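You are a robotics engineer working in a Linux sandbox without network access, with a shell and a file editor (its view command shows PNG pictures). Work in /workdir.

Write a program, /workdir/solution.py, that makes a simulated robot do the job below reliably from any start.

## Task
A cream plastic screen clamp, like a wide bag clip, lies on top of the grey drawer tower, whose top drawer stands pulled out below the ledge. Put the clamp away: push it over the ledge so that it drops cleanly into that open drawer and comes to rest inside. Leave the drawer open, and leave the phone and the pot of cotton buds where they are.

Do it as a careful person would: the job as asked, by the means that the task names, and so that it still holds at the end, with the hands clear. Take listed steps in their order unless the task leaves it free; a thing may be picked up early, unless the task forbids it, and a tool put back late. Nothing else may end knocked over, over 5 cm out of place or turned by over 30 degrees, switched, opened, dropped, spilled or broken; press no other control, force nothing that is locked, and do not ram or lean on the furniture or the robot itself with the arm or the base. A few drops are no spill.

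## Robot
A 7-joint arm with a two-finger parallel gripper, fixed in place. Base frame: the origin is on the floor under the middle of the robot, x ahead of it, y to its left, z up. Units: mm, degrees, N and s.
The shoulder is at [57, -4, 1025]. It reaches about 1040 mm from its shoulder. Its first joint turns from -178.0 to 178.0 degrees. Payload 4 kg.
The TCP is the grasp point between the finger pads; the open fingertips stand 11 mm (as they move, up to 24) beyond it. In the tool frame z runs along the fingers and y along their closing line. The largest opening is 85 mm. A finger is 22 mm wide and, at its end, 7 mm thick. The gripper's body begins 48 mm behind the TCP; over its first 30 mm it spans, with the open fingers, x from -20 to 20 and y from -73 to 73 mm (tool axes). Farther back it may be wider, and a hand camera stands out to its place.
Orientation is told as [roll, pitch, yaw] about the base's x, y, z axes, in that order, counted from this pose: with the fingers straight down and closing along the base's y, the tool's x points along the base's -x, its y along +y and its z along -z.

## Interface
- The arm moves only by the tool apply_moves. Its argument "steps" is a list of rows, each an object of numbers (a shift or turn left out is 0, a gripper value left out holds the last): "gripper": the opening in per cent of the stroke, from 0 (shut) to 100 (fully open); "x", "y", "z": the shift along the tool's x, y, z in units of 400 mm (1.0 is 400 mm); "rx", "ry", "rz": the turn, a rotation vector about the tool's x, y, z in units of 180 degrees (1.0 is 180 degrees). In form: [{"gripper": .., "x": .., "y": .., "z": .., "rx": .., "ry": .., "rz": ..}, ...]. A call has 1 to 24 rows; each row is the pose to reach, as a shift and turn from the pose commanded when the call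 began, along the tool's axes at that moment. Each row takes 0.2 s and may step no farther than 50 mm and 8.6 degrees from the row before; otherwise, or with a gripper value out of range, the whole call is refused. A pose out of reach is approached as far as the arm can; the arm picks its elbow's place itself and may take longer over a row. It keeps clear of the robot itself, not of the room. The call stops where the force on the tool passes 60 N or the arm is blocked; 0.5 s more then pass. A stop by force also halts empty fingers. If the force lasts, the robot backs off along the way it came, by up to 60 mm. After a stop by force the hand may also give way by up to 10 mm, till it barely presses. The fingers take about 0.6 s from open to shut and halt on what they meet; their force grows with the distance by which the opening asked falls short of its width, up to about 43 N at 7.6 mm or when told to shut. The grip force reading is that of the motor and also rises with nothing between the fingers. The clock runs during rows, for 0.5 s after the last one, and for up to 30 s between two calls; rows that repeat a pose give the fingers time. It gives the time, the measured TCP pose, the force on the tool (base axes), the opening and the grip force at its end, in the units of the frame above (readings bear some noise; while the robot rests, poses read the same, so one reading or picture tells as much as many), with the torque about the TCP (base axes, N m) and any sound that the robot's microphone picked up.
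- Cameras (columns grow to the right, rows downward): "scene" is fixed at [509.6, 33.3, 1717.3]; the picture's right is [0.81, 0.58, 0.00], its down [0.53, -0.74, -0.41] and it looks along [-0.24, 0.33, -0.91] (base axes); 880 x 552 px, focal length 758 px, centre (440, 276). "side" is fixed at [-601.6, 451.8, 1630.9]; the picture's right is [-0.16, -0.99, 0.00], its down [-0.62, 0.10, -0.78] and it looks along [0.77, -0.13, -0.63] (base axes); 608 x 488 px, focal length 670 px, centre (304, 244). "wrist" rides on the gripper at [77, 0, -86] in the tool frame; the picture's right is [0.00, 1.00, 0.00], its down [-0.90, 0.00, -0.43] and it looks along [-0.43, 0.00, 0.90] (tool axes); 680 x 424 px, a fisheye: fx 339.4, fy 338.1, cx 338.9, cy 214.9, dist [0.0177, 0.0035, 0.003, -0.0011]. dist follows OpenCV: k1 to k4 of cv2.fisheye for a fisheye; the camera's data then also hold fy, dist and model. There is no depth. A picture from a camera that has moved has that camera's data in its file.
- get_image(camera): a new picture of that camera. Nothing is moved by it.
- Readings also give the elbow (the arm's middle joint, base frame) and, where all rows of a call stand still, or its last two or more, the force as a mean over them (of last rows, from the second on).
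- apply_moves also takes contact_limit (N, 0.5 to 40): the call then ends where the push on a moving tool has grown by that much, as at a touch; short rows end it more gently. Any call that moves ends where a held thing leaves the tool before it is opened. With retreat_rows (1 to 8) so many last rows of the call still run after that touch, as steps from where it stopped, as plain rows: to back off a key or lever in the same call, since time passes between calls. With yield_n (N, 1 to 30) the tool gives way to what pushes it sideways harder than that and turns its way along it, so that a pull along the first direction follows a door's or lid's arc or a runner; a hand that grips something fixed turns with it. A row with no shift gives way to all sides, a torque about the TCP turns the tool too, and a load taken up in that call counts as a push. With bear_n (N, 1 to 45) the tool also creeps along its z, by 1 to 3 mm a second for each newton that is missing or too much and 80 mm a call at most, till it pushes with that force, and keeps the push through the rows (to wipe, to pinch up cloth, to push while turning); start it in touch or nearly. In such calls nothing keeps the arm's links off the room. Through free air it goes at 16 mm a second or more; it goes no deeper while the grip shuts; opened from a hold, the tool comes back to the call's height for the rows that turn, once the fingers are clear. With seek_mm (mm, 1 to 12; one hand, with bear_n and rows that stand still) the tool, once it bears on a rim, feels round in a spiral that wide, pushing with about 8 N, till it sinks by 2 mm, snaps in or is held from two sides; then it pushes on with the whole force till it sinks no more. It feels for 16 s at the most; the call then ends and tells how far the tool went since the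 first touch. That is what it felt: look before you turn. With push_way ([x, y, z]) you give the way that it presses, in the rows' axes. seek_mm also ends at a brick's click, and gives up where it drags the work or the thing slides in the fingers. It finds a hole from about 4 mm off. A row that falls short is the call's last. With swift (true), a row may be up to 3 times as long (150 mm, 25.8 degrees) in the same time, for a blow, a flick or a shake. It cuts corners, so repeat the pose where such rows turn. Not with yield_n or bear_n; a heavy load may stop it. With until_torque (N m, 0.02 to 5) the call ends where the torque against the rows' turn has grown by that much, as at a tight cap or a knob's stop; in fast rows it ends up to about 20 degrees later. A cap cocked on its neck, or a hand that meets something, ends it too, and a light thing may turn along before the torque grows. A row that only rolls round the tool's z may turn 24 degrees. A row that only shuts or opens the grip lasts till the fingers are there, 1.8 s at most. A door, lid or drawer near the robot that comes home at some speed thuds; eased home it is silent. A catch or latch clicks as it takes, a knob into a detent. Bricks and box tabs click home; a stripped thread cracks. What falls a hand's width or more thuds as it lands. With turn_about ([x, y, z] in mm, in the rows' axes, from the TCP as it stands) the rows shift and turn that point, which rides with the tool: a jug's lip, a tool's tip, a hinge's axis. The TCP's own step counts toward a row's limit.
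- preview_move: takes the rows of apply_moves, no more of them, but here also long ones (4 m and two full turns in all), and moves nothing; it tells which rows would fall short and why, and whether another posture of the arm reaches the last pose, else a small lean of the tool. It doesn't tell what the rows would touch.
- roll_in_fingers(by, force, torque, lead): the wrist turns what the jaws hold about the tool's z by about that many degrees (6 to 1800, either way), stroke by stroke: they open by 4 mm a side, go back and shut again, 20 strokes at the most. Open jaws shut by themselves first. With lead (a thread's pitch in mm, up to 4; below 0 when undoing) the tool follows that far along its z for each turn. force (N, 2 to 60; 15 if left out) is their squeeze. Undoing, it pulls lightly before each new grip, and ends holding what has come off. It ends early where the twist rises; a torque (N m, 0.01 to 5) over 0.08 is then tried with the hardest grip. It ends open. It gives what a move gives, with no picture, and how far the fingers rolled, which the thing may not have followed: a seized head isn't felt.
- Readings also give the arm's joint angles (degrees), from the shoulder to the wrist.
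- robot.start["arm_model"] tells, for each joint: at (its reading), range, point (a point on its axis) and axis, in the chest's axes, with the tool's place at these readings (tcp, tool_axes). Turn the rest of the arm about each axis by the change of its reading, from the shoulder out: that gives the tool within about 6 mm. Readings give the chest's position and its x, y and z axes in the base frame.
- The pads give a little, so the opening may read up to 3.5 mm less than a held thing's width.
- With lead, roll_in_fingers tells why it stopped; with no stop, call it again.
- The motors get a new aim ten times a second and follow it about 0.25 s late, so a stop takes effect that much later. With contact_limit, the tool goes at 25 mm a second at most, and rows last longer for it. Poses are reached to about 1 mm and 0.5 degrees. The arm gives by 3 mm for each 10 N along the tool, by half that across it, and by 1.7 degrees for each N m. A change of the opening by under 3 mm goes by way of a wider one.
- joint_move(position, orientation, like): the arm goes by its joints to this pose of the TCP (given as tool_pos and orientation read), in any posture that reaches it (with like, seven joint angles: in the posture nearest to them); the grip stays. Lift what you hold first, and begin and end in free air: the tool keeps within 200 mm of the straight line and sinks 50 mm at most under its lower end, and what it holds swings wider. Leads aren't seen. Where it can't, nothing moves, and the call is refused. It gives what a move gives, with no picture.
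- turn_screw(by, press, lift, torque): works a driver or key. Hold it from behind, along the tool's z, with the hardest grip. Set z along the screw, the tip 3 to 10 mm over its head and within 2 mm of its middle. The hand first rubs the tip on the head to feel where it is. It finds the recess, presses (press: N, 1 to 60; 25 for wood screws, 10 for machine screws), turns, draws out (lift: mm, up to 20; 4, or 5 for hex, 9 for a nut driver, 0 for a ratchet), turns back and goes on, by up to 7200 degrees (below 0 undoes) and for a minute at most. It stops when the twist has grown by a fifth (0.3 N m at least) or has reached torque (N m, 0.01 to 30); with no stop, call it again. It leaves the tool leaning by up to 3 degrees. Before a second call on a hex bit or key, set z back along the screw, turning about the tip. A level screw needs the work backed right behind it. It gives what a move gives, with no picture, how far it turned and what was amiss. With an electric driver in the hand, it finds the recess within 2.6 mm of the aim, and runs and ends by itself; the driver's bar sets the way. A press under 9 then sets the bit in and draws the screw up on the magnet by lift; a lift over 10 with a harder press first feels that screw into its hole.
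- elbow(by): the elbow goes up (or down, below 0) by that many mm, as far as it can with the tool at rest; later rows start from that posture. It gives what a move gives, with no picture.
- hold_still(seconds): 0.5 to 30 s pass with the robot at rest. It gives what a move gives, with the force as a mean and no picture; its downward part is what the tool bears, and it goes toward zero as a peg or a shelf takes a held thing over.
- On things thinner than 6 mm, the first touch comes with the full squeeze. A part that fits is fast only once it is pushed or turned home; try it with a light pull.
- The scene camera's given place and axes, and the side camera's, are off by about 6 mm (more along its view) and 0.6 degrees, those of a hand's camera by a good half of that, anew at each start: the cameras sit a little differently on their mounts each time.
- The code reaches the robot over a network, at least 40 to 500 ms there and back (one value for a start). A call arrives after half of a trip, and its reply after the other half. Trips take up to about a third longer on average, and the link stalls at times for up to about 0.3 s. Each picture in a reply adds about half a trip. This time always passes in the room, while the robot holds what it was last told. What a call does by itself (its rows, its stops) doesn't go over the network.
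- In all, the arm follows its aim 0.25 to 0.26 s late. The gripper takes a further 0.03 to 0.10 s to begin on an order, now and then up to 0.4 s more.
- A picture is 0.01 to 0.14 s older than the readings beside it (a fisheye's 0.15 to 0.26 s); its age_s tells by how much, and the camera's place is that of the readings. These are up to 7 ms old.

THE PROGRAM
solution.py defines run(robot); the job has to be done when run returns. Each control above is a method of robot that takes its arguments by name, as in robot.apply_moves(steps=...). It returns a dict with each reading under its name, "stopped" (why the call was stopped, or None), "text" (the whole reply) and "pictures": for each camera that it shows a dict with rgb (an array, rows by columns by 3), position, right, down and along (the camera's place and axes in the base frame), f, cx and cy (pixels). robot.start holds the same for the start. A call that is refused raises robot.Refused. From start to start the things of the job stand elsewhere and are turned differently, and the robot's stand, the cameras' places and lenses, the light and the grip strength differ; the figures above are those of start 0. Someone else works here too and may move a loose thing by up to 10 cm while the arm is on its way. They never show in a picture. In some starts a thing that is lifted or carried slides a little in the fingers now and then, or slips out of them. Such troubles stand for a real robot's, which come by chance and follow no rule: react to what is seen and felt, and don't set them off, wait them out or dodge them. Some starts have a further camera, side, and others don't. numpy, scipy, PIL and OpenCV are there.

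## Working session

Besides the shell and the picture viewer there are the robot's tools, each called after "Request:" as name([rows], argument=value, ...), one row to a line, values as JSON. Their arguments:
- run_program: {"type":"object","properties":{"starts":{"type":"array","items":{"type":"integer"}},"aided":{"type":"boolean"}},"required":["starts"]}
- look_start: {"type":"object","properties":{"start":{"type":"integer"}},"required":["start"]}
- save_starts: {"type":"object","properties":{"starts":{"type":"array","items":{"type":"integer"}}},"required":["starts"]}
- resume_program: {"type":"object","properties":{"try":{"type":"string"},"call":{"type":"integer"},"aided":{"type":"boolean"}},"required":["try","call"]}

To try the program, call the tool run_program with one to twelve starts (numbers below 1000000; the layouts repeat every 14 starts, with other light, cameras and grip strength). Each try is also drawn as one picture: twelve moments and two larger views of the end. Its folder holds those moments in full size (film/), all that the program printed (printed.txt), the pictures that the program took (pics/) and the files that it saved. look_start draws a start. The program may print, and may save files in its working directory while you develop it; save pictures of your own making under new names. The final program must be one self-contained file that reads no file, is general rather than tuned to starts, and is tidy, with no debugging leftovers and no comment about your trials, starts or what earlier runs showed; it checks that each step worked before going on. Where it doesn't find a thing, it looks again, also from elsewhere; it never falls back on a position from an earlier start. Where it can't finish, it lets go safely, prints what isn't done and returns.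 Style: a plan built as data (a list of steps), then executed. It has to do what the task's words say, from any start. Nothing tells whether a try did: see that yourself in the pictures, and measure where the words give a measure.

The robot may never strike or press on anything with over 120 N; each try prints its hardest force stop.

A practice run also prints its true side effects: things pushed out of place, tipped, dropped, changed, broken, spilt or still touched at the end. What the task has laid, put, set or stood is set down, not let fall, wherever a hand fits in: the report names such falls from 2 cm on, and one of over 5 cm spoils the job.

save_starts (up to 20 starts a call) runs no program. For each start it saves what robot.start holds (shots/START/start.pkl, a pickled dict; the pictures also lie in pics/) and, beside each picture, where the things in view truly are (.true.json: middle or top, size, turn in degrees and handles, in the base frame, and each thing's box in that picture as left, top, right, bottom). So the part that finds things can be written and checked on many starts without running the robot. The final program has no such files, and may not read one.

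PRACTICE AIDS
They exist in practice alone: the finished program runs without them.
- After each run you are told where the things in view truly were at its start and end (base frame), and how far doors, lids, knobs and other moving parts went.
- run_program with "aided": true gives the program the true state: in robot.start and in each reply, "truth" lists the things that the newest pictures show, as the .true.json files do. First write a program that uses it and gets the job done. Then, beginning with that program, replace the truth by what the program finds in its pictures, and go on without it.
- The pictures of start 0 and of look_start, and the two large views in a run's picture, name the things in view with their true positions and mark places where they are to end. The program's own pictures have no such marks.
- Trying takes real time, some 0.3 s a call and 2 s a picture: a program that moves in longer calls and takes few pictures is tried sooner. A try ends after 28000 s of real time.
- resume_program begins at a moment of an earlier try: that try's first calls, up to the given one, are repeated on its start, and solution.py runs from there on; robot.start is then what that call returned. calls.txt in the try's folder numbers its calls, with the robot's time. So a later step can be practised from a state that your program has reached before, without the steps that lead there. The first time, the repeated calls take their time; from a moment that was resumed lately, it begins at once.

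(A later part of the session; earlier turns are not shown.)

View /tmp/a.png

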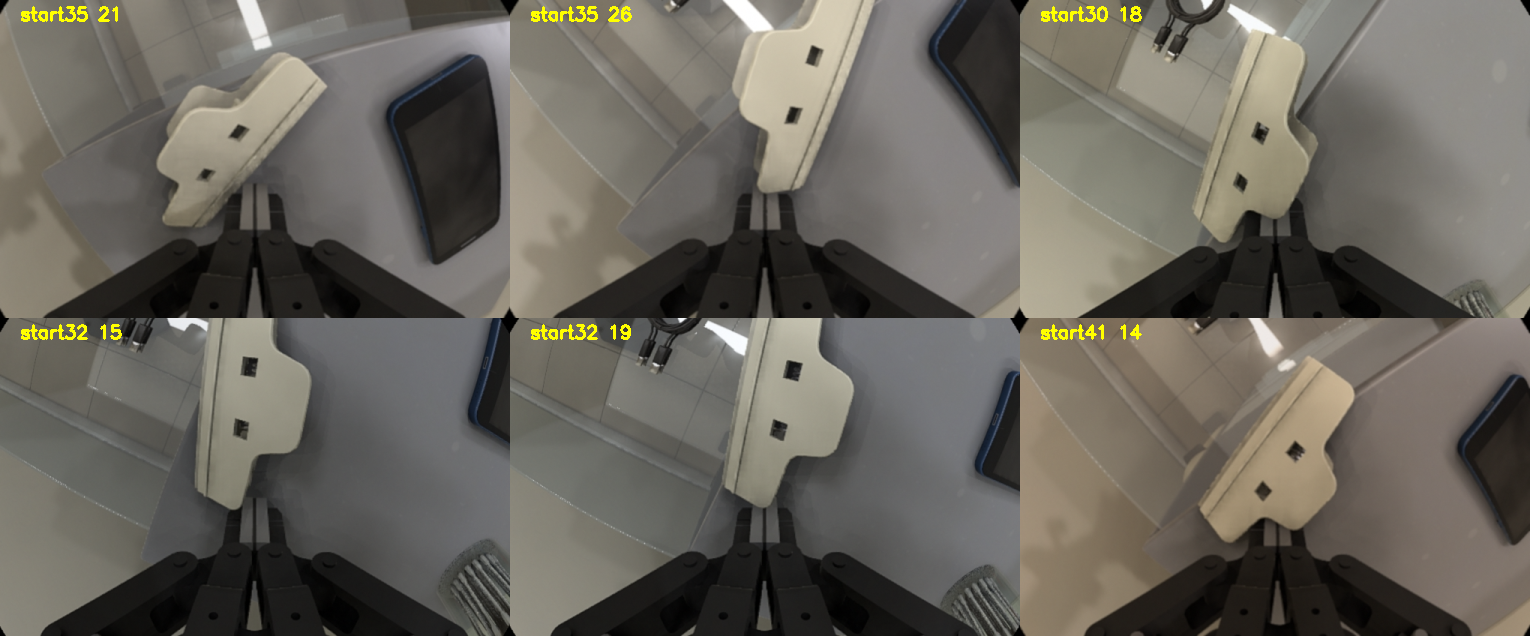

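```bash
cd /workdir && cat dev/build.sh && cat dev/part1.py
```

```text
#!/bin/bash
cd /workdir; cat dev/part1.py dev/part2.py dev/part3.py > solution.py
[ "$1" = debug ] && cat dev/debug.py >> solution.py
python3 -m py_compile solution.py; rm -rf __pycache__
"""Push the screen clamp over the tower's ledge into the open top drawer.

Lengths are in mm and angles in degrees unless noted.  The tower frame has its origin in the
middle of the ledge, x along the ledge, y from the ledge to the back of the top, and z up.
"""
from collections import namedtuple

import cv2
import numpy as np
from scipy import ndimage, optimize, sparse
from scipy.sparse.csgraph import dijkstra
from scipy.spatial.transform import Rotation

# Sizes of the things.
TOP_SIDE = 390.0
DRAWER_HALF_WIDTH = 180.0
DRAWER_RIM_DEPTH, DRAWER_DEPTH = 10.0, 210.0     # under the top
POT_RADIUS, POT_HEIGHT, LID_THICKNESS = 37.0, 95.0, 12.0
PHONE_HALF, PHONE_HEIGHT = np.array([35.0, 71.0]), 8.0
CLAMP_HEIGHT = 34.0


class Unfinished(Exception):
    """A step cannot be completed."""


# ---------------------------------------------------------------------------- geometry

def heading(angle):
    """Unit vectors in the plane for the given angles."""
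    return np.stack([np.cos(np.radians(angle)), np.sin(np.radians(angle))], -1)


def bearing(vector):
    return np.degrees(np.arctan2(vector[..., 1], vector[..., 0]))


def wrapped(angle):
    return (angle + 180.0) % 360.0 - 180.0


def turned(xy, angle):
    c, s = np.cos(np.radians(angle)), np.sin(np.radians(angle))
    return np.stack([c * xy[..., 0] - s * xy[..., 1], s * xy[..., 0] + c * xy[..., 1]], -1)


def at_height(xy, z):
    xy = np.asarray(xy, float)
    return np.concatenate([xy, np.broadcast_to(z, xy.shape[:-1])[..., None]], -1)


def placed(points, pose):
    """Points of a thing that lies at the pose (x, y, angle)."""
    return at_height(turned(points, pose[2]) + pose[:2], points[..., 2])


def ramp(value):
    return np.maximum(value, 0.0)


class Frame:
    """An upright frame, given by its origin and yaw in the base frame."""

    def __init__(self, origin, yaw):
        self.origin, self.yaw = np.array(origin, float), float(yaw)

    def to_base(self, points):
        points = np.asarray(points, float)
        return at_height(turned(points, self.yaw), points[..., 2]) + self.origin

    def from_base(self, points):
        offset = np.asarray(points, float) - self.origin
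        return at_height(turned(offset, -self.yaw), offset[..., 2])

    def moved(self, shift, turn=0.0):
        return Frame(self.to_base(shift), self.yaw + turn)


def clamp_plates():
    """The clamp's two T-shaped plates, about its centre of mass, with the handle along +y."""
    half = np.array([[49, -18], [49, 6], [45, 10], [20, 12.5], [17.5, 15], [15, 25], [11, 29]])
    outline = np.vstack([half, half[::-1] * [-1, 1]])
    from_mouth = outline[:, 1] + 18
    upper = np.c_[outline[:, 0], 0.85 * from_mouth - 17, 0.55 * from_mouth + 8]
    return at_height(outline, 1.5), upper


CORNERS = np.array([[1.0, -1.0], [1.0, 1.0], [-1.0, 1.0], [-1.0, -1.0]])
CIRCLE = heading(np.arange(0, 360, 10))
CLAMP_LOWER, CLAMP_UPPER = clamp_plates()
CLAMP_MOUTH = np.vstack([CLAMP_LOWER[[0, -1]], CLAMP_UPPER[[-1, 0]]])
CLAMP_HINGE = np.vstack([CLAMP_LOWER[[3, -4]], CLAMP_UPPER[[-4, 3]]])
CLAMP_FACES = [CLAMP_LOWER, CLAMP_UPPER, CLAMP_MOUTH, CLAMP_HINGE]
PHONE_FACES = [at_height(CORNERS * PHONE_HALF, z) for z in (-PHONE_HEIGHT, 0.0)]
LID_FACES = [at_height(CIRCLE * POT_RADIUS, z) for z in np.linspace(-LID_THICKNESS, 0.0, 3)]
TOP_FACES = [at_height(CORNERS * TOP_SIDE / 2, 0.0)]
TOP_MIDDLE = np.array([0.0, TOP_SIDE / 2])


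def inside_top(xy):
    """How far points of the tower frame lie inside the top's edges."""
    return TOP_SIDE / 2 - np.abs(xy[..., :2] - TOP_MIDDLE).max(-1)


def finger_spheres(opening):
    """Spheres (x, y, z, radius) in the tool frame that cover both fingers."""
    half, back = opening / 2, 13.0 * opening / 85.0
    links = [((0, half + 4, 14 - back, 13), (0, half + 4, -14 - back, 13)),
             ((0, half + 20, -30 - back, 15), (0, 52 + 0.2 * half, -68, 15)),
             ((0, half + 6, -32 - back, 19), (0, 14, -68, 21))]
    finger = np.vstack([np.linspace(a, b, 6) for a, b in links])
    return np.vstack([finger, finger * [1, -1, 1, 1]])


BODY_SPHERES = np.array([[0, 0, -110, 48], [0, 0, -150, 48], [0, 0, -200, 50], [0, 0, -260, 50],
                         [80, 0, -98, 34], [-55, 0, -100, 34],
                         [70, 25, -170, 34], [70, -25, -170, 34]], float)


# ---------------------------------------------------------------------------- seeing

class View:
    """A picture as log brightness, log yellowness and a mask of what the hand leaves free."""

    def __init__(self, picture, hand_spheres=()):
        self.camera = picture
        self.eye = np.asarray(picture["position"], float)
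        rgb = cv2.GaussianBlur(np.asarray(picture["rgb"], np.float32), (0, 0), 0.7)
        red, green, blue = np.moveaxis(np.log(rgb + 5.0), -1, 0)
        free = cv2.erode((rgb.max(-1) > 3).astype(np.uint8), np.ones((3, 3), np.uint8))
        for *centre, radius in hand_spheres:
            size = picture["f"] * np.arcsin(min(1.0, (radius + 2) / np.linalg.norm(centre - self.eye)))
            cv2.circle(free, tuple(int(v) for v in self.project(centre)), int(size), 0, -1)
        self.layers = np.dstack([(red + green + blue) / 3, (red + green) / 2 - blue, free])

    def project(self, points):
        """Columns and rows at which points of the base frame appear."""
        camera, offset = self.camera, np.asarray(points, float) - self.eye
        x, y, z = (offset @ np.asarray(camera[axis], float) for axis in ("right", "down", "along"))
        if camera.get("model") == "fisheye":
            radius = np.hypot(x, y) + 1e-9
            angle = np.minimum(np.arctan2(radius, z), 1.5)
            scale = angle * np.polyval([*camera["dist"][::-1], 1.0], angle ** 2) / radius
        else:
            scale = 1.0 / np.maximum(z, 1.0)
        return (camera["f"] * x * scale + camera["cx"] - 0.5,
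                camera.get("fy", camera["f"]) * y * scale + camera["cy"] - 0.5)

    def sample(self, points):
        """Brightness, yellowness and visibility at a two-dimensional array of points."""
        columns, rows = (np.float32(v) for v in self.project(points))
        values = cv2.remap(self.layers, columns, rows, cv2.INTER_LINEAR)
        return values[..., 0], values[..., 1], values[..., 2] > 0.99


Fit = namedtuple("Fit", "pose contrast seen")


class Sheet:
    """A view redrawn from above on a level plane of a frame."""

    def __init__(self, view, frame, centre, half, step, z=0.0):
        ticks = np.arange(-half, half + step / 2, step)
        self.step = step
        self.xy = np.stack(np.meshgrid(ticks, ticks), -1) + centre
        self.eye = frame.from_base(view.eye) - [0, 0, z]
        self.bright, self.yellow, self.free = view.sample(frame.to_base(at_height(self.xy, z)))

    def shadow(self, points):
        """Where the camera sees points above the plane."""
        scale = self.eye[2] / np.maximum(self.eye[2] - points[:, 2:], 1.0)
        return self.eye[:2] + (points[:, :2] - self.eye[:2]) * scale

    def draw(self, polygons, corner=None, size=None):
        corner = self.xy[0, 0] if corner is None else corner
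        image = np.zeros(size or self.free.shape, np.uint8)
        for polygon in polygons:
            cv2.fillPoly(image, [np.int32(np.round((polygon - corner) / self.step * 16))], 1, shift=4)
        return image

    def stencil(self, faces, pose):
        """The silhouette of a thing at a pose, as a kernel centred on that pose."""
        polygons = [self.shadow(placed(face, pose)) for face in faces]
        reach = int(np.abs(np.vstack(polygons) - pose[:2]).max() / self.step) + 2
        return self.draw(polygons, pose[:2] - reach * self.step, (2 * reach + 1,) * 2)

    def edge_sources(self, field, contrast, blur):
        """A map whose sum over a region tells how much of its outline has the field higher inside."""
        free = self.free.astype(np.float32)
        smooth = cv2.GaussianBlur(field * free, (0, 0), blur) / (cv2.GaussianBlur(free, (0, 0), blur) + 1e-6)
        dy, dx = np.gradient(smooth)
        weight = ndimage.binary_erosion(self.free) / np.hypot(np.hypot(dx, dy), contrast / (2.5 * blur))
        return np.float32(-np.gradient(dx * weight, axis=1) - np.gradient(dy * weight, axis=0))

    def match(self, sources, faces, angles, guess, allowed):
        """The allowed pose at which a thing's outline follows the edges best."""
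        best = (-np.inf, None)
        for angle in angles:
            stencil = self.stencil(faces, np.r_[guess, angle])
            score = cv2.filter2D(sources, -1, np.float32(stencil), borderType=cv2.BORDER_CONSTANT)
            score = np.where(allowed, score, -1e9)
            peak = np.unravel_index(score.argmax(), score.shape)
            if score[peak] > best[0]:
                best = (score[peak], np.r_[self.xy[peak], angle])
        score, pose = best
        stencil = self.stencil(faces, pose)
        outline = max(cv2.findContours(stencil, cv2.RETR_EXTERNAL, cv2.CHAIN_APPROX_NONE)[0], key=len)
        columns, rows = (outline[:, 0] - len(stencil) // 2 + (pose[:2] - self.xy[0, 0]) / self.step).T
        clear = ndimage.binary_erosion(self.free, iterations=2).astype(float)
        seen = ndimage.map_coordinates(clear, [rows, columns], order=1).mean()
        return Fit(pose, score / (cv2.arcLength(cv2.approxPolyDP(outline, 1.0, True), True) * max(seen, 0.3)), seen)


def edge_contrast(views, frame, starts, ends, z=0.0):
    """Mean rise in yellowness from the left to the right side of the given lines."""
    along = ends - starts
    right = turned(along, -90) / np.linalg.norm(along, axis=-1, keepdims=True)
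    points = starts[:, None] + np.linspace(0.03, 0.97, 40)[:, None] * along[:, None]
    total = 0.0
    for view in views:
        for gap in (2.0, 5.0):
            (_, outer, seen_outer), (_, inner, seen_inner) = (
                view.sample(frame.to_base(at_height(points + side * gap * right[:, None], z))) for side in (1, -1))
            total += (np.tanh((outer - inner) / 0.08) * (seen_outer & seen_inner)).mean()
    return total / (2 * len(views))


def refine_top(views, tower):
    """The tower frame, corrected in place, turn and height to the top's edges in the views."""
    corners = CORNERS * TOP_SIDE / 2 + TOP_MIDDLE

    def misfit(change):
        frame = tower.moved(change[:3], change[3] / 4)
        return -edge_contrast(views, frame, corners, np.roll(corners, -1, 0))

    change = np.zeros(4)
    for size in (8.0, 3.0):
        simplex = np.vstack([change, change + size * np.eye(4)])
        result = optimize.minimize(misfit, change, method="Nelder-Mead",
                                   options=dict(initial_simplex=simplex, xatol=0.2, fatol=1e-3))
        change = result.x
    return tower.moved(change[:3], change[3] / 4), -result.fun


def surroundings(view, place):
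    """The yellowness of the surface round a place, and the share of a ring round it that is plainly of that surface."""
    bright, yellow, free = view.sample(at_height(np.array([62.0, 70.0, 78.0])[:, None, None] * CIRCLE + place[:2], place[2]))
    if not free.any():
        return 0.0, 0.0
    grey = np.percentile(yellow[free], 35)
    return grey, (free & (np.abs(yellow - grey) < 0.03) & (np.abs(bright - np.median(bright[free])) < 0.2)).mean()


def spot_clamp(view):
    """Fit and place of a cream clamp on a plain surface anywhere in reach, with the height from its size."""
    best = (0.0, None)
    for z in np.arange(800.0, min(1001.0, view.eye[2] - 150), 40.0):
        frame, centre = Frame([0, 0, z], 0), np.array([400.0, 300.0])
        for half, step in ((600.0, 3.0), (120.0, 1.5)):
            sheet = Sheet(view, frame, centre, half, step)
            sheet.free &= sheet.bright > np.log(45.0)
            sources = sheet.edge_sources(sheet.yellow, 0.06, 3.0 / step)
            guess = centre if step < 3 else sheet.eye[:2]
            allowed = sheet.free & (np.linalg.norm(sheet.xy, axis=-1) < 900)
            fit = sheet.match(sources, CLAMP_FACES, np.arange(0, 360, 10), guess, allowed)
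            centre = fit.pose[:2]
        place = np.r_[centre, z]
        grey, plain = surroundings(view, place)
        tint = np.median(view.sample(at_height(6.0 * CIRCLE[None] + centre, z + 10))[1]) - grey
        if fit.seen > 0.8 and plain > 0.4 and tint < 0.3 and fit.contrast > best[0]:
            best = (fit.contrast, place)
    return best


def search_top(views, clamp):
    """The grey square that the clamp lies on, as a tower frame whose ledge faces the robot."""
    grey, _ = max((surroundings(view, clamp) for view in views), key=lambda found: found[1])
    best = (-np.inf, ())
    for z in clamp[2] + np.arange(-120.0, 121.0, 10.0):
        sources = 0.0
        for view in views:
            sheet = Sheet(view, Frame([0, 0, z], 0), clamp[:2], 560.0, 5.0)
            alike = 1.0 - np.minimum(np.abs(cv2.GaussianBlur(sheet.yellow, (0, 0), 1.0) - grey) / 0.07, 1.0)
            sources += sheet.edge_sources(alike, 0.7, 1.2) + np.float32((alike - 0.5) * sheet.free * 4 * sheet.step / TOP_SIDE)
        near = np.linalg.norm(sheet.xy - clamp[:2], axis=-1) < 0.75 * TOP_SIDE
        sheet.free[:] = True
        fit = sheet.match(sources, TOP_FACES, np.arange(0, 90, 3), clamp[:2], near)
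        best = max(best, (fit.contrast, (*fit.pose, z)))
    x, y, angle, z = best[1]
    yaw = angle + 90 * np.round((bearing(np.array([x, y])) - 90 - angle) / 90)
    return Frame([x, y, z], wrapped(yaw)).moved([*-TOP_MIDDLE, 0])


def drawer_fit(views, tower):
    """Contrast of the drawer's side rims in front of the ledge, and how far they stand out."""
    def rims(length, half):
        sides = np.array([[[-half, -5], [-half, -length]], [[half, -length], [half, -5]]])
        corners = np.array([[[-half, -length], [50 - half, -length]], [[half - 50, -length], [half, -length]]])
        side, front = (edge_contrast(views, tower, lines[:, 0], lines[:, 1], -DRAWER_RIM_DEPTH) for lines in (sides, corners))
        return (side - 0.2) * length + 80 * front, side, length

    return max(rims(length, DRAWER_HALF_WIDTH + extra)
               for length in np.arange(40.0, 320.0, 4.0) for extra in (-3.0, 0.0, 3.0, 6.0))[1:]


def find_thing(view, tower, faces, z, angles, cue, hide=None):
    """Where a thing lies on the top: searched all over it coarsely, then finely."""
    pose = None
    for half, step, blur in ((TOP_SIDE / 2 + 50, 3.0, 1.0), (130.0, 1.0, 2.0)):
        sheet = Sheet(view, tower, TOP_MIDDLE if pose is None else pose[:2], half, step, z)
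        if hide:
            sheet.free &= ~hide(sheet)
        sources = sheet.edge_sources(*cue(sheet), blur)
        allowed = inside_top(sheet.xy) > -12
        if pose is None:
            pose = sheet.match(sources, faces, angles, TOP_MIDDLE, allowed).pose
            fit = sheet.match(sources, faces, angles, pose[:2], allowed)
        else:
            near = np.linalg.norm(sheet.xy - pose[:2], axis=-1) < 12
            turns = np.arange(-10, 11, 2) if len(angles) > 1 else 0 * angles
            fit = sheet.match(sources, faces, pose[2] + turns, pose[:2], allowed & near)
        pose = fit.pose
    return fit


def find_pot(view, tower):
    def wooden(sheet):
        return np.minimum(sheet.yellow, sheet.yellow + sheet.bright - np.median(sheet.bright[sheet.free])), 0.25

    return find_thing(view, tower, LID_FACES, POT_HEIGHT, np.zeros(1), wooden)


def behind_pot(sheet, pot, z):
    """The part of a sheet at height z that the pot covers."""
    if pot is None:
        return np.zeros_like(sheet.free)
    rims = np.vstack([at_height(CIRCLE * (POT_RADIUS + 5) + pot[:2], height - z) for height in (0.0, POT_HEIGHT)])
    return sheet.draw([cv2.convexHull(np.float32(sheet.shadow(rims)))[:, 0]]) > 0


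def find_phone(view, tower, pot):
    return find_thing(view, tower, PHONE_FACES, PHONE_HEIGHT, np.arange(0, 180, 6), lambda sheet: (-sheet.bright, 0.3),
                      lambda sheet: behind_pot(sheet, pot, PHONE_HEIGHT))


def find_clamp(view, tower, pot, phone):
    def hide(sheet):
        hidden = behind_pot(sheet, pot, 0.0) | (inside_top(sheet.xy) < 3)
        if phone is not None:
            hidden |= sheet.draw([sheet.shadow(placed(at_height(CORNERS * (PHONE_HALF + 3), 4.0), phone))]) > 0
        return hidden

    return find_thing(view, tower, CLAMP_FACES, 0.0, np.arange(0, 360, 10), lambda sheet: (sheet.yellow, 0.06), hide)


def newcomer(earlier, later, tower):
    """The middle of the largest patch that has changed under the ledge, seen at the depth of a drawer's floor."""
    before, after = (Sheet(view, tower, np.array([0.0, -40.0]), 230.0, 2.0, -DRAWER_DEPTH) for view in (earlier, later))
    top = at_height(CORNERS * (TOP_SIDE / 2 + 4) + TOP_MIDDLE, DRAWER_DEPTH)
    free = before.free & after.free & (after.draw([after.shadow(top)]) == 0)
    black = np.minimum(before.bright, after.bright) < np.median(after.bright[free]) - 0.6
    free &= ~ndimage.binary_dilation(black, iterations=2)
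    brighter, yellower = (cv2.GaussianBlur((change - np.median(change[free])) * free, (0, 0), 3.0)
                          for change in (after.bright - before.bright, after.yellow - before.yellow))
    strength = np.hypot(brighter / 0.15, ramp(yellower) / 0.04)
    labels, _ = ndimage.label(ndimage.binary_opening(strength > 1.0, iterations=2))
    weights = np.bincount(labels.ravel(), ((labels > 0) * ramp(yellower / 0.04 + brighter / 0.3)).ravel())
    patch = labels == weights.argmax()
    if weights.argmax() == 0 or patch.sum() * after.step ** 2 < 600:
        return None
    return np.r_[after.xy[patch].mean(0), -DRAWER_DEPTH]


def find_fallen(pairs, tower):
    """Where the lines of sight to a newcomer under the ledge meet, from two pairs of earlier and later views."""
    spots = [newcomer(earlier, later, tower) for earlier, later in pairs]
    if any(spot is None for spot in spots):
        return None
    eyes = np.array([tower.from_base(later.eye) for _, later in pairs])
    rays = spots - eyes
    lengths = np.linalg.lstsq(rays.T * [1, -1], eyes[1] - eyes[0], rcond=None)[0]
    first, second = eyes + rays * lengths[:, None]
    return (first + second) / 2 if np.linalg.norm(first - second) < 30 else None
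```

```bash
cd /workdir && cat dev/part2.py
```

```text
# ---------------------------------------------------------------------------- poses of the hand

FINGER_REACH = 24.0     # the shut fingertips stand this far beyond the TCP
FINGER_RADIUS = 13.0    # the shut fingers as a round pusher
PUSH_LEVEL = 15.0       # height above the top at which the finger's place is told
SKIM, ABOVE_CLAMP, TRAVEL = 2.5, CLAMP_HEIGHT + 14.0, POT_HEIGHT + 25.0     # fingertip heights
SHOULDER, WRIST_LENGTH, ARM_LENGTH = np.array([57.0, 0.0, 1025.0]), 310.0, 708.0
FINGERTIP = at_height(CORNERS * [11.0, 7.5], FINGER_REACH)
HAND_SPHERES = np.vstack([finger_spheres(0.0), BODY_SPHERES])

Move = namedtuple("Move", "position rotation gripper contact", defaults=(None, None))
Stance = namedtuple("Stance", "side lean rotation")     # side: the bearing of the camera from the fingers


def hand_rotation(side, lean=0.0, lean_to=0.0, pitch=0.0):
    """Fingers down, the camera on the given side, the wrist leaning toward the bearing lean_to."""
    upright = Rotation.from_euler("XZY", [180.0, -side, pitch], degrees=True)
    return Rotation.from_rotvec([*heading(lean_to + 90.0) * lean, 0.0], degrees=True) * upright


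def in_reach(position, rotation, spare=0.0):
    return np.linalg.norm(position - rotation.apply([0, 0, WRIST_LENGTH]) - SHOULDER) <= ARM_LENGTH - spare


def fingertip_drop(rotation):
    """How far the lowest corner of the shut fingers lies under the TCP."""
    return -rotation.apply(FINGERTIP)[:, 2].min()


def finger_offset(rotation):
    """The finger's place in the plane, counted from the TCP."""
    return rotation.apply([0.0, 0.0, FINGER_REACH + SKIM - PUSH_LEVEL])[:2]


def tcp_for(tower, xy, height, rotation):
    """The TCP that puts the finger over a place of the tower frame, its tip at that height."""
    return tower.to_base([*xy, height]) + [*-finger_offset(rotation), fingertip_drop(rotation)]


# ---------------------------------------------------------------------------- planning the pushes

GYRATION = 29.0         # how strongly the friction under the clamp resists turning
DROP_LINE, DROP_ZONE = -10.0, 105.0     # where the clamp has surely fallen, and how far off-centre it may
STRIDE, LAST_STRIDE, OVERRUN = 25.0, 50.0, 60.0
TICK, HORIZON = 2.5, 90.0
APPROACH_GAP = 12.0
FRESH_START_COST = 22.0                 # costs are counted in mm of the clamp's way
EFFORT, CORNER_COST = 0.25, 0.6         # for each mm of a stroke, and more if it meets a sharp corner
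TURN_COST, ASKEW_COST, TWIST_COST, LEAN_COST = 1.3, 0.08, 0.03, 0.04
MODELS = np.array([[0.3, -2.5], [0.3, 2.5], [0.9, -2.5], [0.9, 2.5]])       # finger friction, aiming error

Push = namedtuple("Push", "start end stance fresh")


def nearest_on(outline, points):
    """The nearest point of a closed outline for each of the points."""
    first = outline[:, :2]
    edge = np.roll(first, -1, 0) - first
    offset = points[..., None, :] - first
    gaps = offset - np.clip((offset * edge).sum(-1) / (edge * edge).sum(-1), 0, 1)[..., None] * edge
    index = (gaps * gaps).sum(-1).argmin(-1)
    return points - np.take_along_axis(gaps, index[..., None, None], -2)[..., 0, :]


def clamp_distance(pose, points, outline=CLAMP_LOWER):
    """Distance from a clamp's outline to points outside it."""
    local = turned(points - pose[..., :2], -pose[..., 2])
    return np.linalg.norm(local - nearest_on(outline, local), axis=-1)


def nudged(pose, finger, motion, radius, friction):
    """Poses of the clamp after a small motion of the finger, by quasi-static pushing."""
    local = turned(finger - pose[..., :2], -pose[..., 2])
    contact = nearest_on(CLAMP_UPPER, local)
    distance = np.linalg.norm(contact - local, axis=-1) + 1e-9
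    normal = (contact - local) / distance[..., None]
    tangent, lever = turned(normal, 90), turned(contact, 90) / GYRATION

    def dot(a, b):
        return (a * b).sum(-1)

    motion = turned(motion, -pose[..., 2])
    sticking = motion - lever * (dot(lever, motion) / (1 + dot(lever, lever)))[..., None]
    slant = np.clip(dot(sticking, tangent) / np.maximum(dot(sticking, normal), 1e-6), -friction, friction)
    force = normal + slant[..., None] * tangent
    force *= (ramp(radius - distance) / np.maximum(1 + dot(lever, force) * dot(lever, normal), 0.3))[..., None]
    return pose + at_height(turned(force, pose[..., 2]), np.degrees(dot(lever, force) / GYRATION))


class Planner:
    """Chooses pushes that take the clamp to the middle of the ledge, clear of phone, pot and side edges."""

    CELL = 5.0

    def __init__(self, tower, pot, phone):
        self.tower, self.pot, self.phone = tower, pot, phone
        self.cells = np.stack(np.meshgrid(np.arange(-220, 221, self.CELL), np.arange(-40, 421, self.CELL),
                                          indexing="ij"), -1)
        self.cost_to_go = self.spread_costs()

    def room(self, xy):
        """Distance from points to the phone or the pot."""
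        beyond = np.abs(turned(xy - self.phone[:2], -self.phone[2])) - PHONE_HALF
        to_phone = np.linalg.norm(ramp(beyond), axis=-1) - ramp(-beyond.max(-1))
        return np.minimum(to_phone, np.linalg.norm(xy - self.pot[:2], axis=-1) - POT_RADIUS)

    @staticmethod
    def brink(xy):
        """Distance from points to any edge over which the clamp would miss the drawer."""
        x, y = np.abs(xy[..., 0]), xy[..., 1]
        return np.minimum.reduce([TOP_SIDE / 2 - x, TOP_SIDE - y, np.hypot(ramp(DROP_ZONE + 15 - x), ramp(y))])

    def spread_costs(self):
        """The cost of the cheapest way from each cell over the ledge."""
        cost = (1 + (ramp(68 - self.room(self.cells)) / 18) ** 2 + (ramp(50 - self.brink(self.cells)) / 20) ** 2
                + 2 * ramp(24 - self.room(self.cells)) + 2 * ramp(12 - self.brink(self.cells))).ravel()
        index = np.arange(cost.size).reshape(self.cells.shape[:2])
        padded = np.pad(index, 2, constant_values=-1)
        links = []
        for dx, dy in ((1, 0), (0, 1), (1, 1), (1, -1), (2, 1), (2, -1), (1, 2), (1, -2)):
            other = np.roll(padded, (-dx, -dy), (0, 1))[2:-2, 2:-2]
            a, b = index[other >= 0], other[other >= 0]
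            links.append((a, b, (cost[a] + cost[b]) / 2 * self.CELL * np.hypot(dx, dy)))
        fallen = self.cells[..., 1] <= DROP_LINE
        off_centre = 1 + (ramp(np.abs(self.cells[fallen][:, 0]) - 45) / 6) ** 2
        links.append((np.full(fallen.sum(), cost.size), index[fallen], off_centre))
        a, b, weight = (np.concatenate(column) for column in zip(*links))
        graph = sparse.csr_matrix((weight, (a, b)), shape=(cost.size + 1,) * 2)
        return dijkstra(graph, directed=False, indices=cost.size)[:-1].reshape(index.shape)

    def remaining(self, poses):
        """The cost of the way left, and of turning the clamp broadside, so that it lands close under the ledge."""
        index = np.moveaxis((poses[..., :2] - self.cells[0, 0]) / self.CELL, -1, 0)
        endwise = np.abs(wrapped(2 * poses[..., 2])) / 2
        return ndimage.map_coordinates(self.cost_to_go, index, order=1, mode="nearest") + TURN_COST * ramp(endwise - 25)

    def clamp_room(self, poses):
        rim = np.vstack([CLAMP_LOWER[:, :2], [[-25, -18], [0, -18], [25, -18]]])
        return self.room(turned(rim, poses[..., 2:]) + poses[..., None, :2]).min(-1)

    def foresee(self, clamp, starts, ways):
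        """For straight pushes: the lowest cost on the way, the travel to it, and whether the clamp then falls."""
        poses = np.broadcast_to(clamp, (len(MODELS), len(starts), 3)).copy()
        poses[..., :2] += MODELS[:, 1, None, None] * turned(ways, 90)
        radius = np.minimum(FINGER_RADIUS, clamp_distance(poses, starts, CLAMP_UPPER))
        origin = poses.copy()
        wanted_room, wanted_brink = min(14.0, self.clamp_room(clamp) - 3), min(20.0, self.brink(clamp) - 3)
        finger_room = np.minimum(FINGER_RADIUS + 9, self.room(starts))
        penalty, best = np.zeros(poses.shape[:2]), np.full(len(starts), np.inf)
        travel, falls = np.zeros(len(starts)), np.zeros(len(starts), bool)
        for distance in np.arange(TICK, HORIZON + 1, TICK):
            finger = starts + distance * ways
            lying = poses[..., 1] > DROP_LINE
            poses = np.where(lying[..., None], nudged(poses, finger, ways, radius, MODELS[:, :1]), poses)
            local = turned(finger - poses[..., :2], -poses[..., 2])
            on_corner = (np.abs(local[..., 0]) > CLAMP_LOWER[0, 0] - 8) & (local[..., 1] < CLAMP_LOWER[0, 1] + 6)
            penalty += lying * TICK * (EFFORT + CORNER_COST * on_corner + 0.5 * ramp(wanted_room - self.clamp_room(poses))
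                                       + ramp(wanted_brink - self.brink(poses)))
            penalty += 1e4 * (self.room(finger) < finger_room)
            cost = (self.remaining(clamp + poses - origin) + penalty).mean(0)
            better = cost < best
            best[better], travel[better] = cost[better], distance
            falls[better] = (poses[..., 1] <= 0).all(0)[better]
        return best, travel, falls

    def clearance(self, rotation, start, end, from_above):
        """The least room between the hand and the pot or the wall; below zero if out of reach."""
        stations = [(xy, SKIM) for xy in np.linspace(start, end, 5)]
        stations += [(start, height) for height in (ABOVE_CLAMP, TRAVEL) if from_above]
        tcps = np.array([tcp_for(self.tower, xy, height, rotation) for xy, height in stations])
        if not all(in_reach(tcp, rotation) for tcp in tcps):
            return -1.0
        centres = self.tower.from_base(tcps[:, None] + rotation.apply(HAND_SPHERES[:, :3]))
        to_pot = np.hypot(ramp(np.linalg.norm(centres[..., :2] - self.pot[:2], axis=-1) - POT_RADIUS),
                          ramp(centres[..., 2] - POT_HEIGHT))
        return (np.minimum(to_pot, TOP_SIDE + 10 - centres[..., 1]) - HAND_SPHERES[:, 3]).min()

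    def awkwardness(self, side, lean, way):
        """Pushing works best upright and with the camera ahead, where the fingers' plain narrow side leads."""
        askew = abs(wrapped(side - self.tower.yaw - bearing(way)))
        return ASKEW_COST * askew + LEAN_COST * lean ** 2 if askew <= 110 else np.inf

    def choose_stance(self, start, end):
        """The least awkward way to hold the hand that reaches and keeps clear."""
        outward = bearing(self.tower.to_base([*start, 0.0]) - SHOULDER)
        leans = [(0.0, 0.0)] + [(lean, outward + 180 + turn) for lean in (8.0, 15.0, 22.0, 29.0)
                                for turn in (0, -45, 45, -90, 90)]
        options = [(self.awkwardness(outward + twist, lean, end - start) + TWIST_COST * ramp(90 - twist),
                    outward + twist, lean, to) for twist in np.arange(-155.0, 161.0, 15.0) for lean, to in leans]
        best = (np.inf, None)
        for cost, side, lean, to in sorted(options):
            if cost >= best[0]:
                break
            rotation = hand_rotation(side, lean, to)
            room = self.clearance(rotation, start, end, True)
            cost += 0.6 * ramp(20 - room)
            if room >= 7 and cost < best[0]:
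                best = (cost, Stance(side, lean, rotation))
        return best

    def fresh_starts(self, clamp):
        """Places all round the clamp at which the finger can come down, each with its way to push."""
        angle, offset = (v.ravel() for v in np.meshgrid(np.arange(0, 360, 10.0), [-30, -18, -10, -4, 0, 4, 10, 18, 30]))
        ways = heading(angle)
        starts = clamp[:2] + offset[:, None] * turned(ways, 90) - 90 * ways
        for _ in range(12):
            starts += (clamp_distance(clamp, starts) - FINGER_RADIUS - APPROACH_GAP)[:, None] * ways
        usable = (self.room(starts) > FINGER_RADIUS + 8) & (np.linalg.norm(starts - clamp[:2], axis=-1) < 90)
        return starts[usable], ways[usable]

    def stroke_end(self, clamp, start, way, travel, falls):
        """Where to stop and look again; a stroke that tips the clamp goes on to the ledge, so that it cannot hang."""
        gap = ramp(clamp_distance(clamp, start, CLAMP_UPPER) - FINGER_RADIUS)
        if not falls or travel > gap + LAST_STRIDE:
            return start + way * min(travel, gap + STRIDE)
        ends = start + way * (travel + np.arange(0.0, OVERRUN + 1, TICK)[:, None])
        onward = np.cumprod((self.room(ends[1:]) > FINGER_RADIUS + 6) & (ends[1:, 1] > 0))
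        return ends[onward.sum()]

    def next_push(self, clamp, finger=None, stance=None):
        """The best next push, either on from where the finger stands or from a fresh start."""
        clamp = np.array([clamp[0], max(clamp[1], 0.0), clamp[2]])
        starts, ways = self.fresh_starts(clamp)
        fresh = np.ones(len(starts), bool)
        if finger is not None:
            onward = heading(bearing(clamp[:2] - finger) + np.arange(-80.0, 81.0, 4.0))
            starts, ways = np.vstack([starts, np.broadcast_to(finger, onward.shape)]), np.vstack([ways, onward])
            fresh = np.r_[fresh, np.zeros(len(onward), bool)]
        costs, travel, falls = self.foresee(clamp, starts, ways)
        gain = self.remaining(clamp[None])[0] - costs
        costs = costs + fresh * np.minimum(FRESH_START_COST, 0.6 * gain)
        best = (np.inf, None)
        for i in np.argsort(costs):
            if costs[i] >= best[0] or gain[i] <= 1.0:
                continue
            end = self.stroke_end(clamp, starts[i], ways[i], travel[i], falls[i])
            if fresh[i]:
                awkward, chosen = self.choose_stance(starts[i], end)
            else:
                clear = self.clearance(stance.rotation, finger, end, False) >= 5
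                awkward, chosen = self.awkwardness(stance.side, stance.lean, ways[i]) if clear else np.inf, stance
            if costs[i] + awkward < best[0]:
                best = (costs[i] + awkward, Push(starts[i], end, chosen, bool(fresh[i])))
        return best[1]

    def free_spot(self, clamp):
        """An empty place on the top near the clamp that the upright hand reaches, and the stance for it."""
        spots = self.cells[::3, ::3].reshape(-1, 2)
        spots = spots[inside_top(spots) >= 25]
        distance = np.linalg.norm(spots - clamp[:2], axis=-1)
        side = self.tower.yaw + 180.0
        stance = Stance(side, 0.0, hand_rotation(side))
        for i in np.argsort(distance + 10 * ramp(100 - distance) + 10 * ramp(50 - self.room(spots))):
            if distance[i] > 80 and self.room(spots[i]) > 30 and self.clearance(stance.rotation, spots[i], spots[i], True) > 20:
                return spots[i], stance
        raise Unfinished("there is no empty place at which to feel the top")
```

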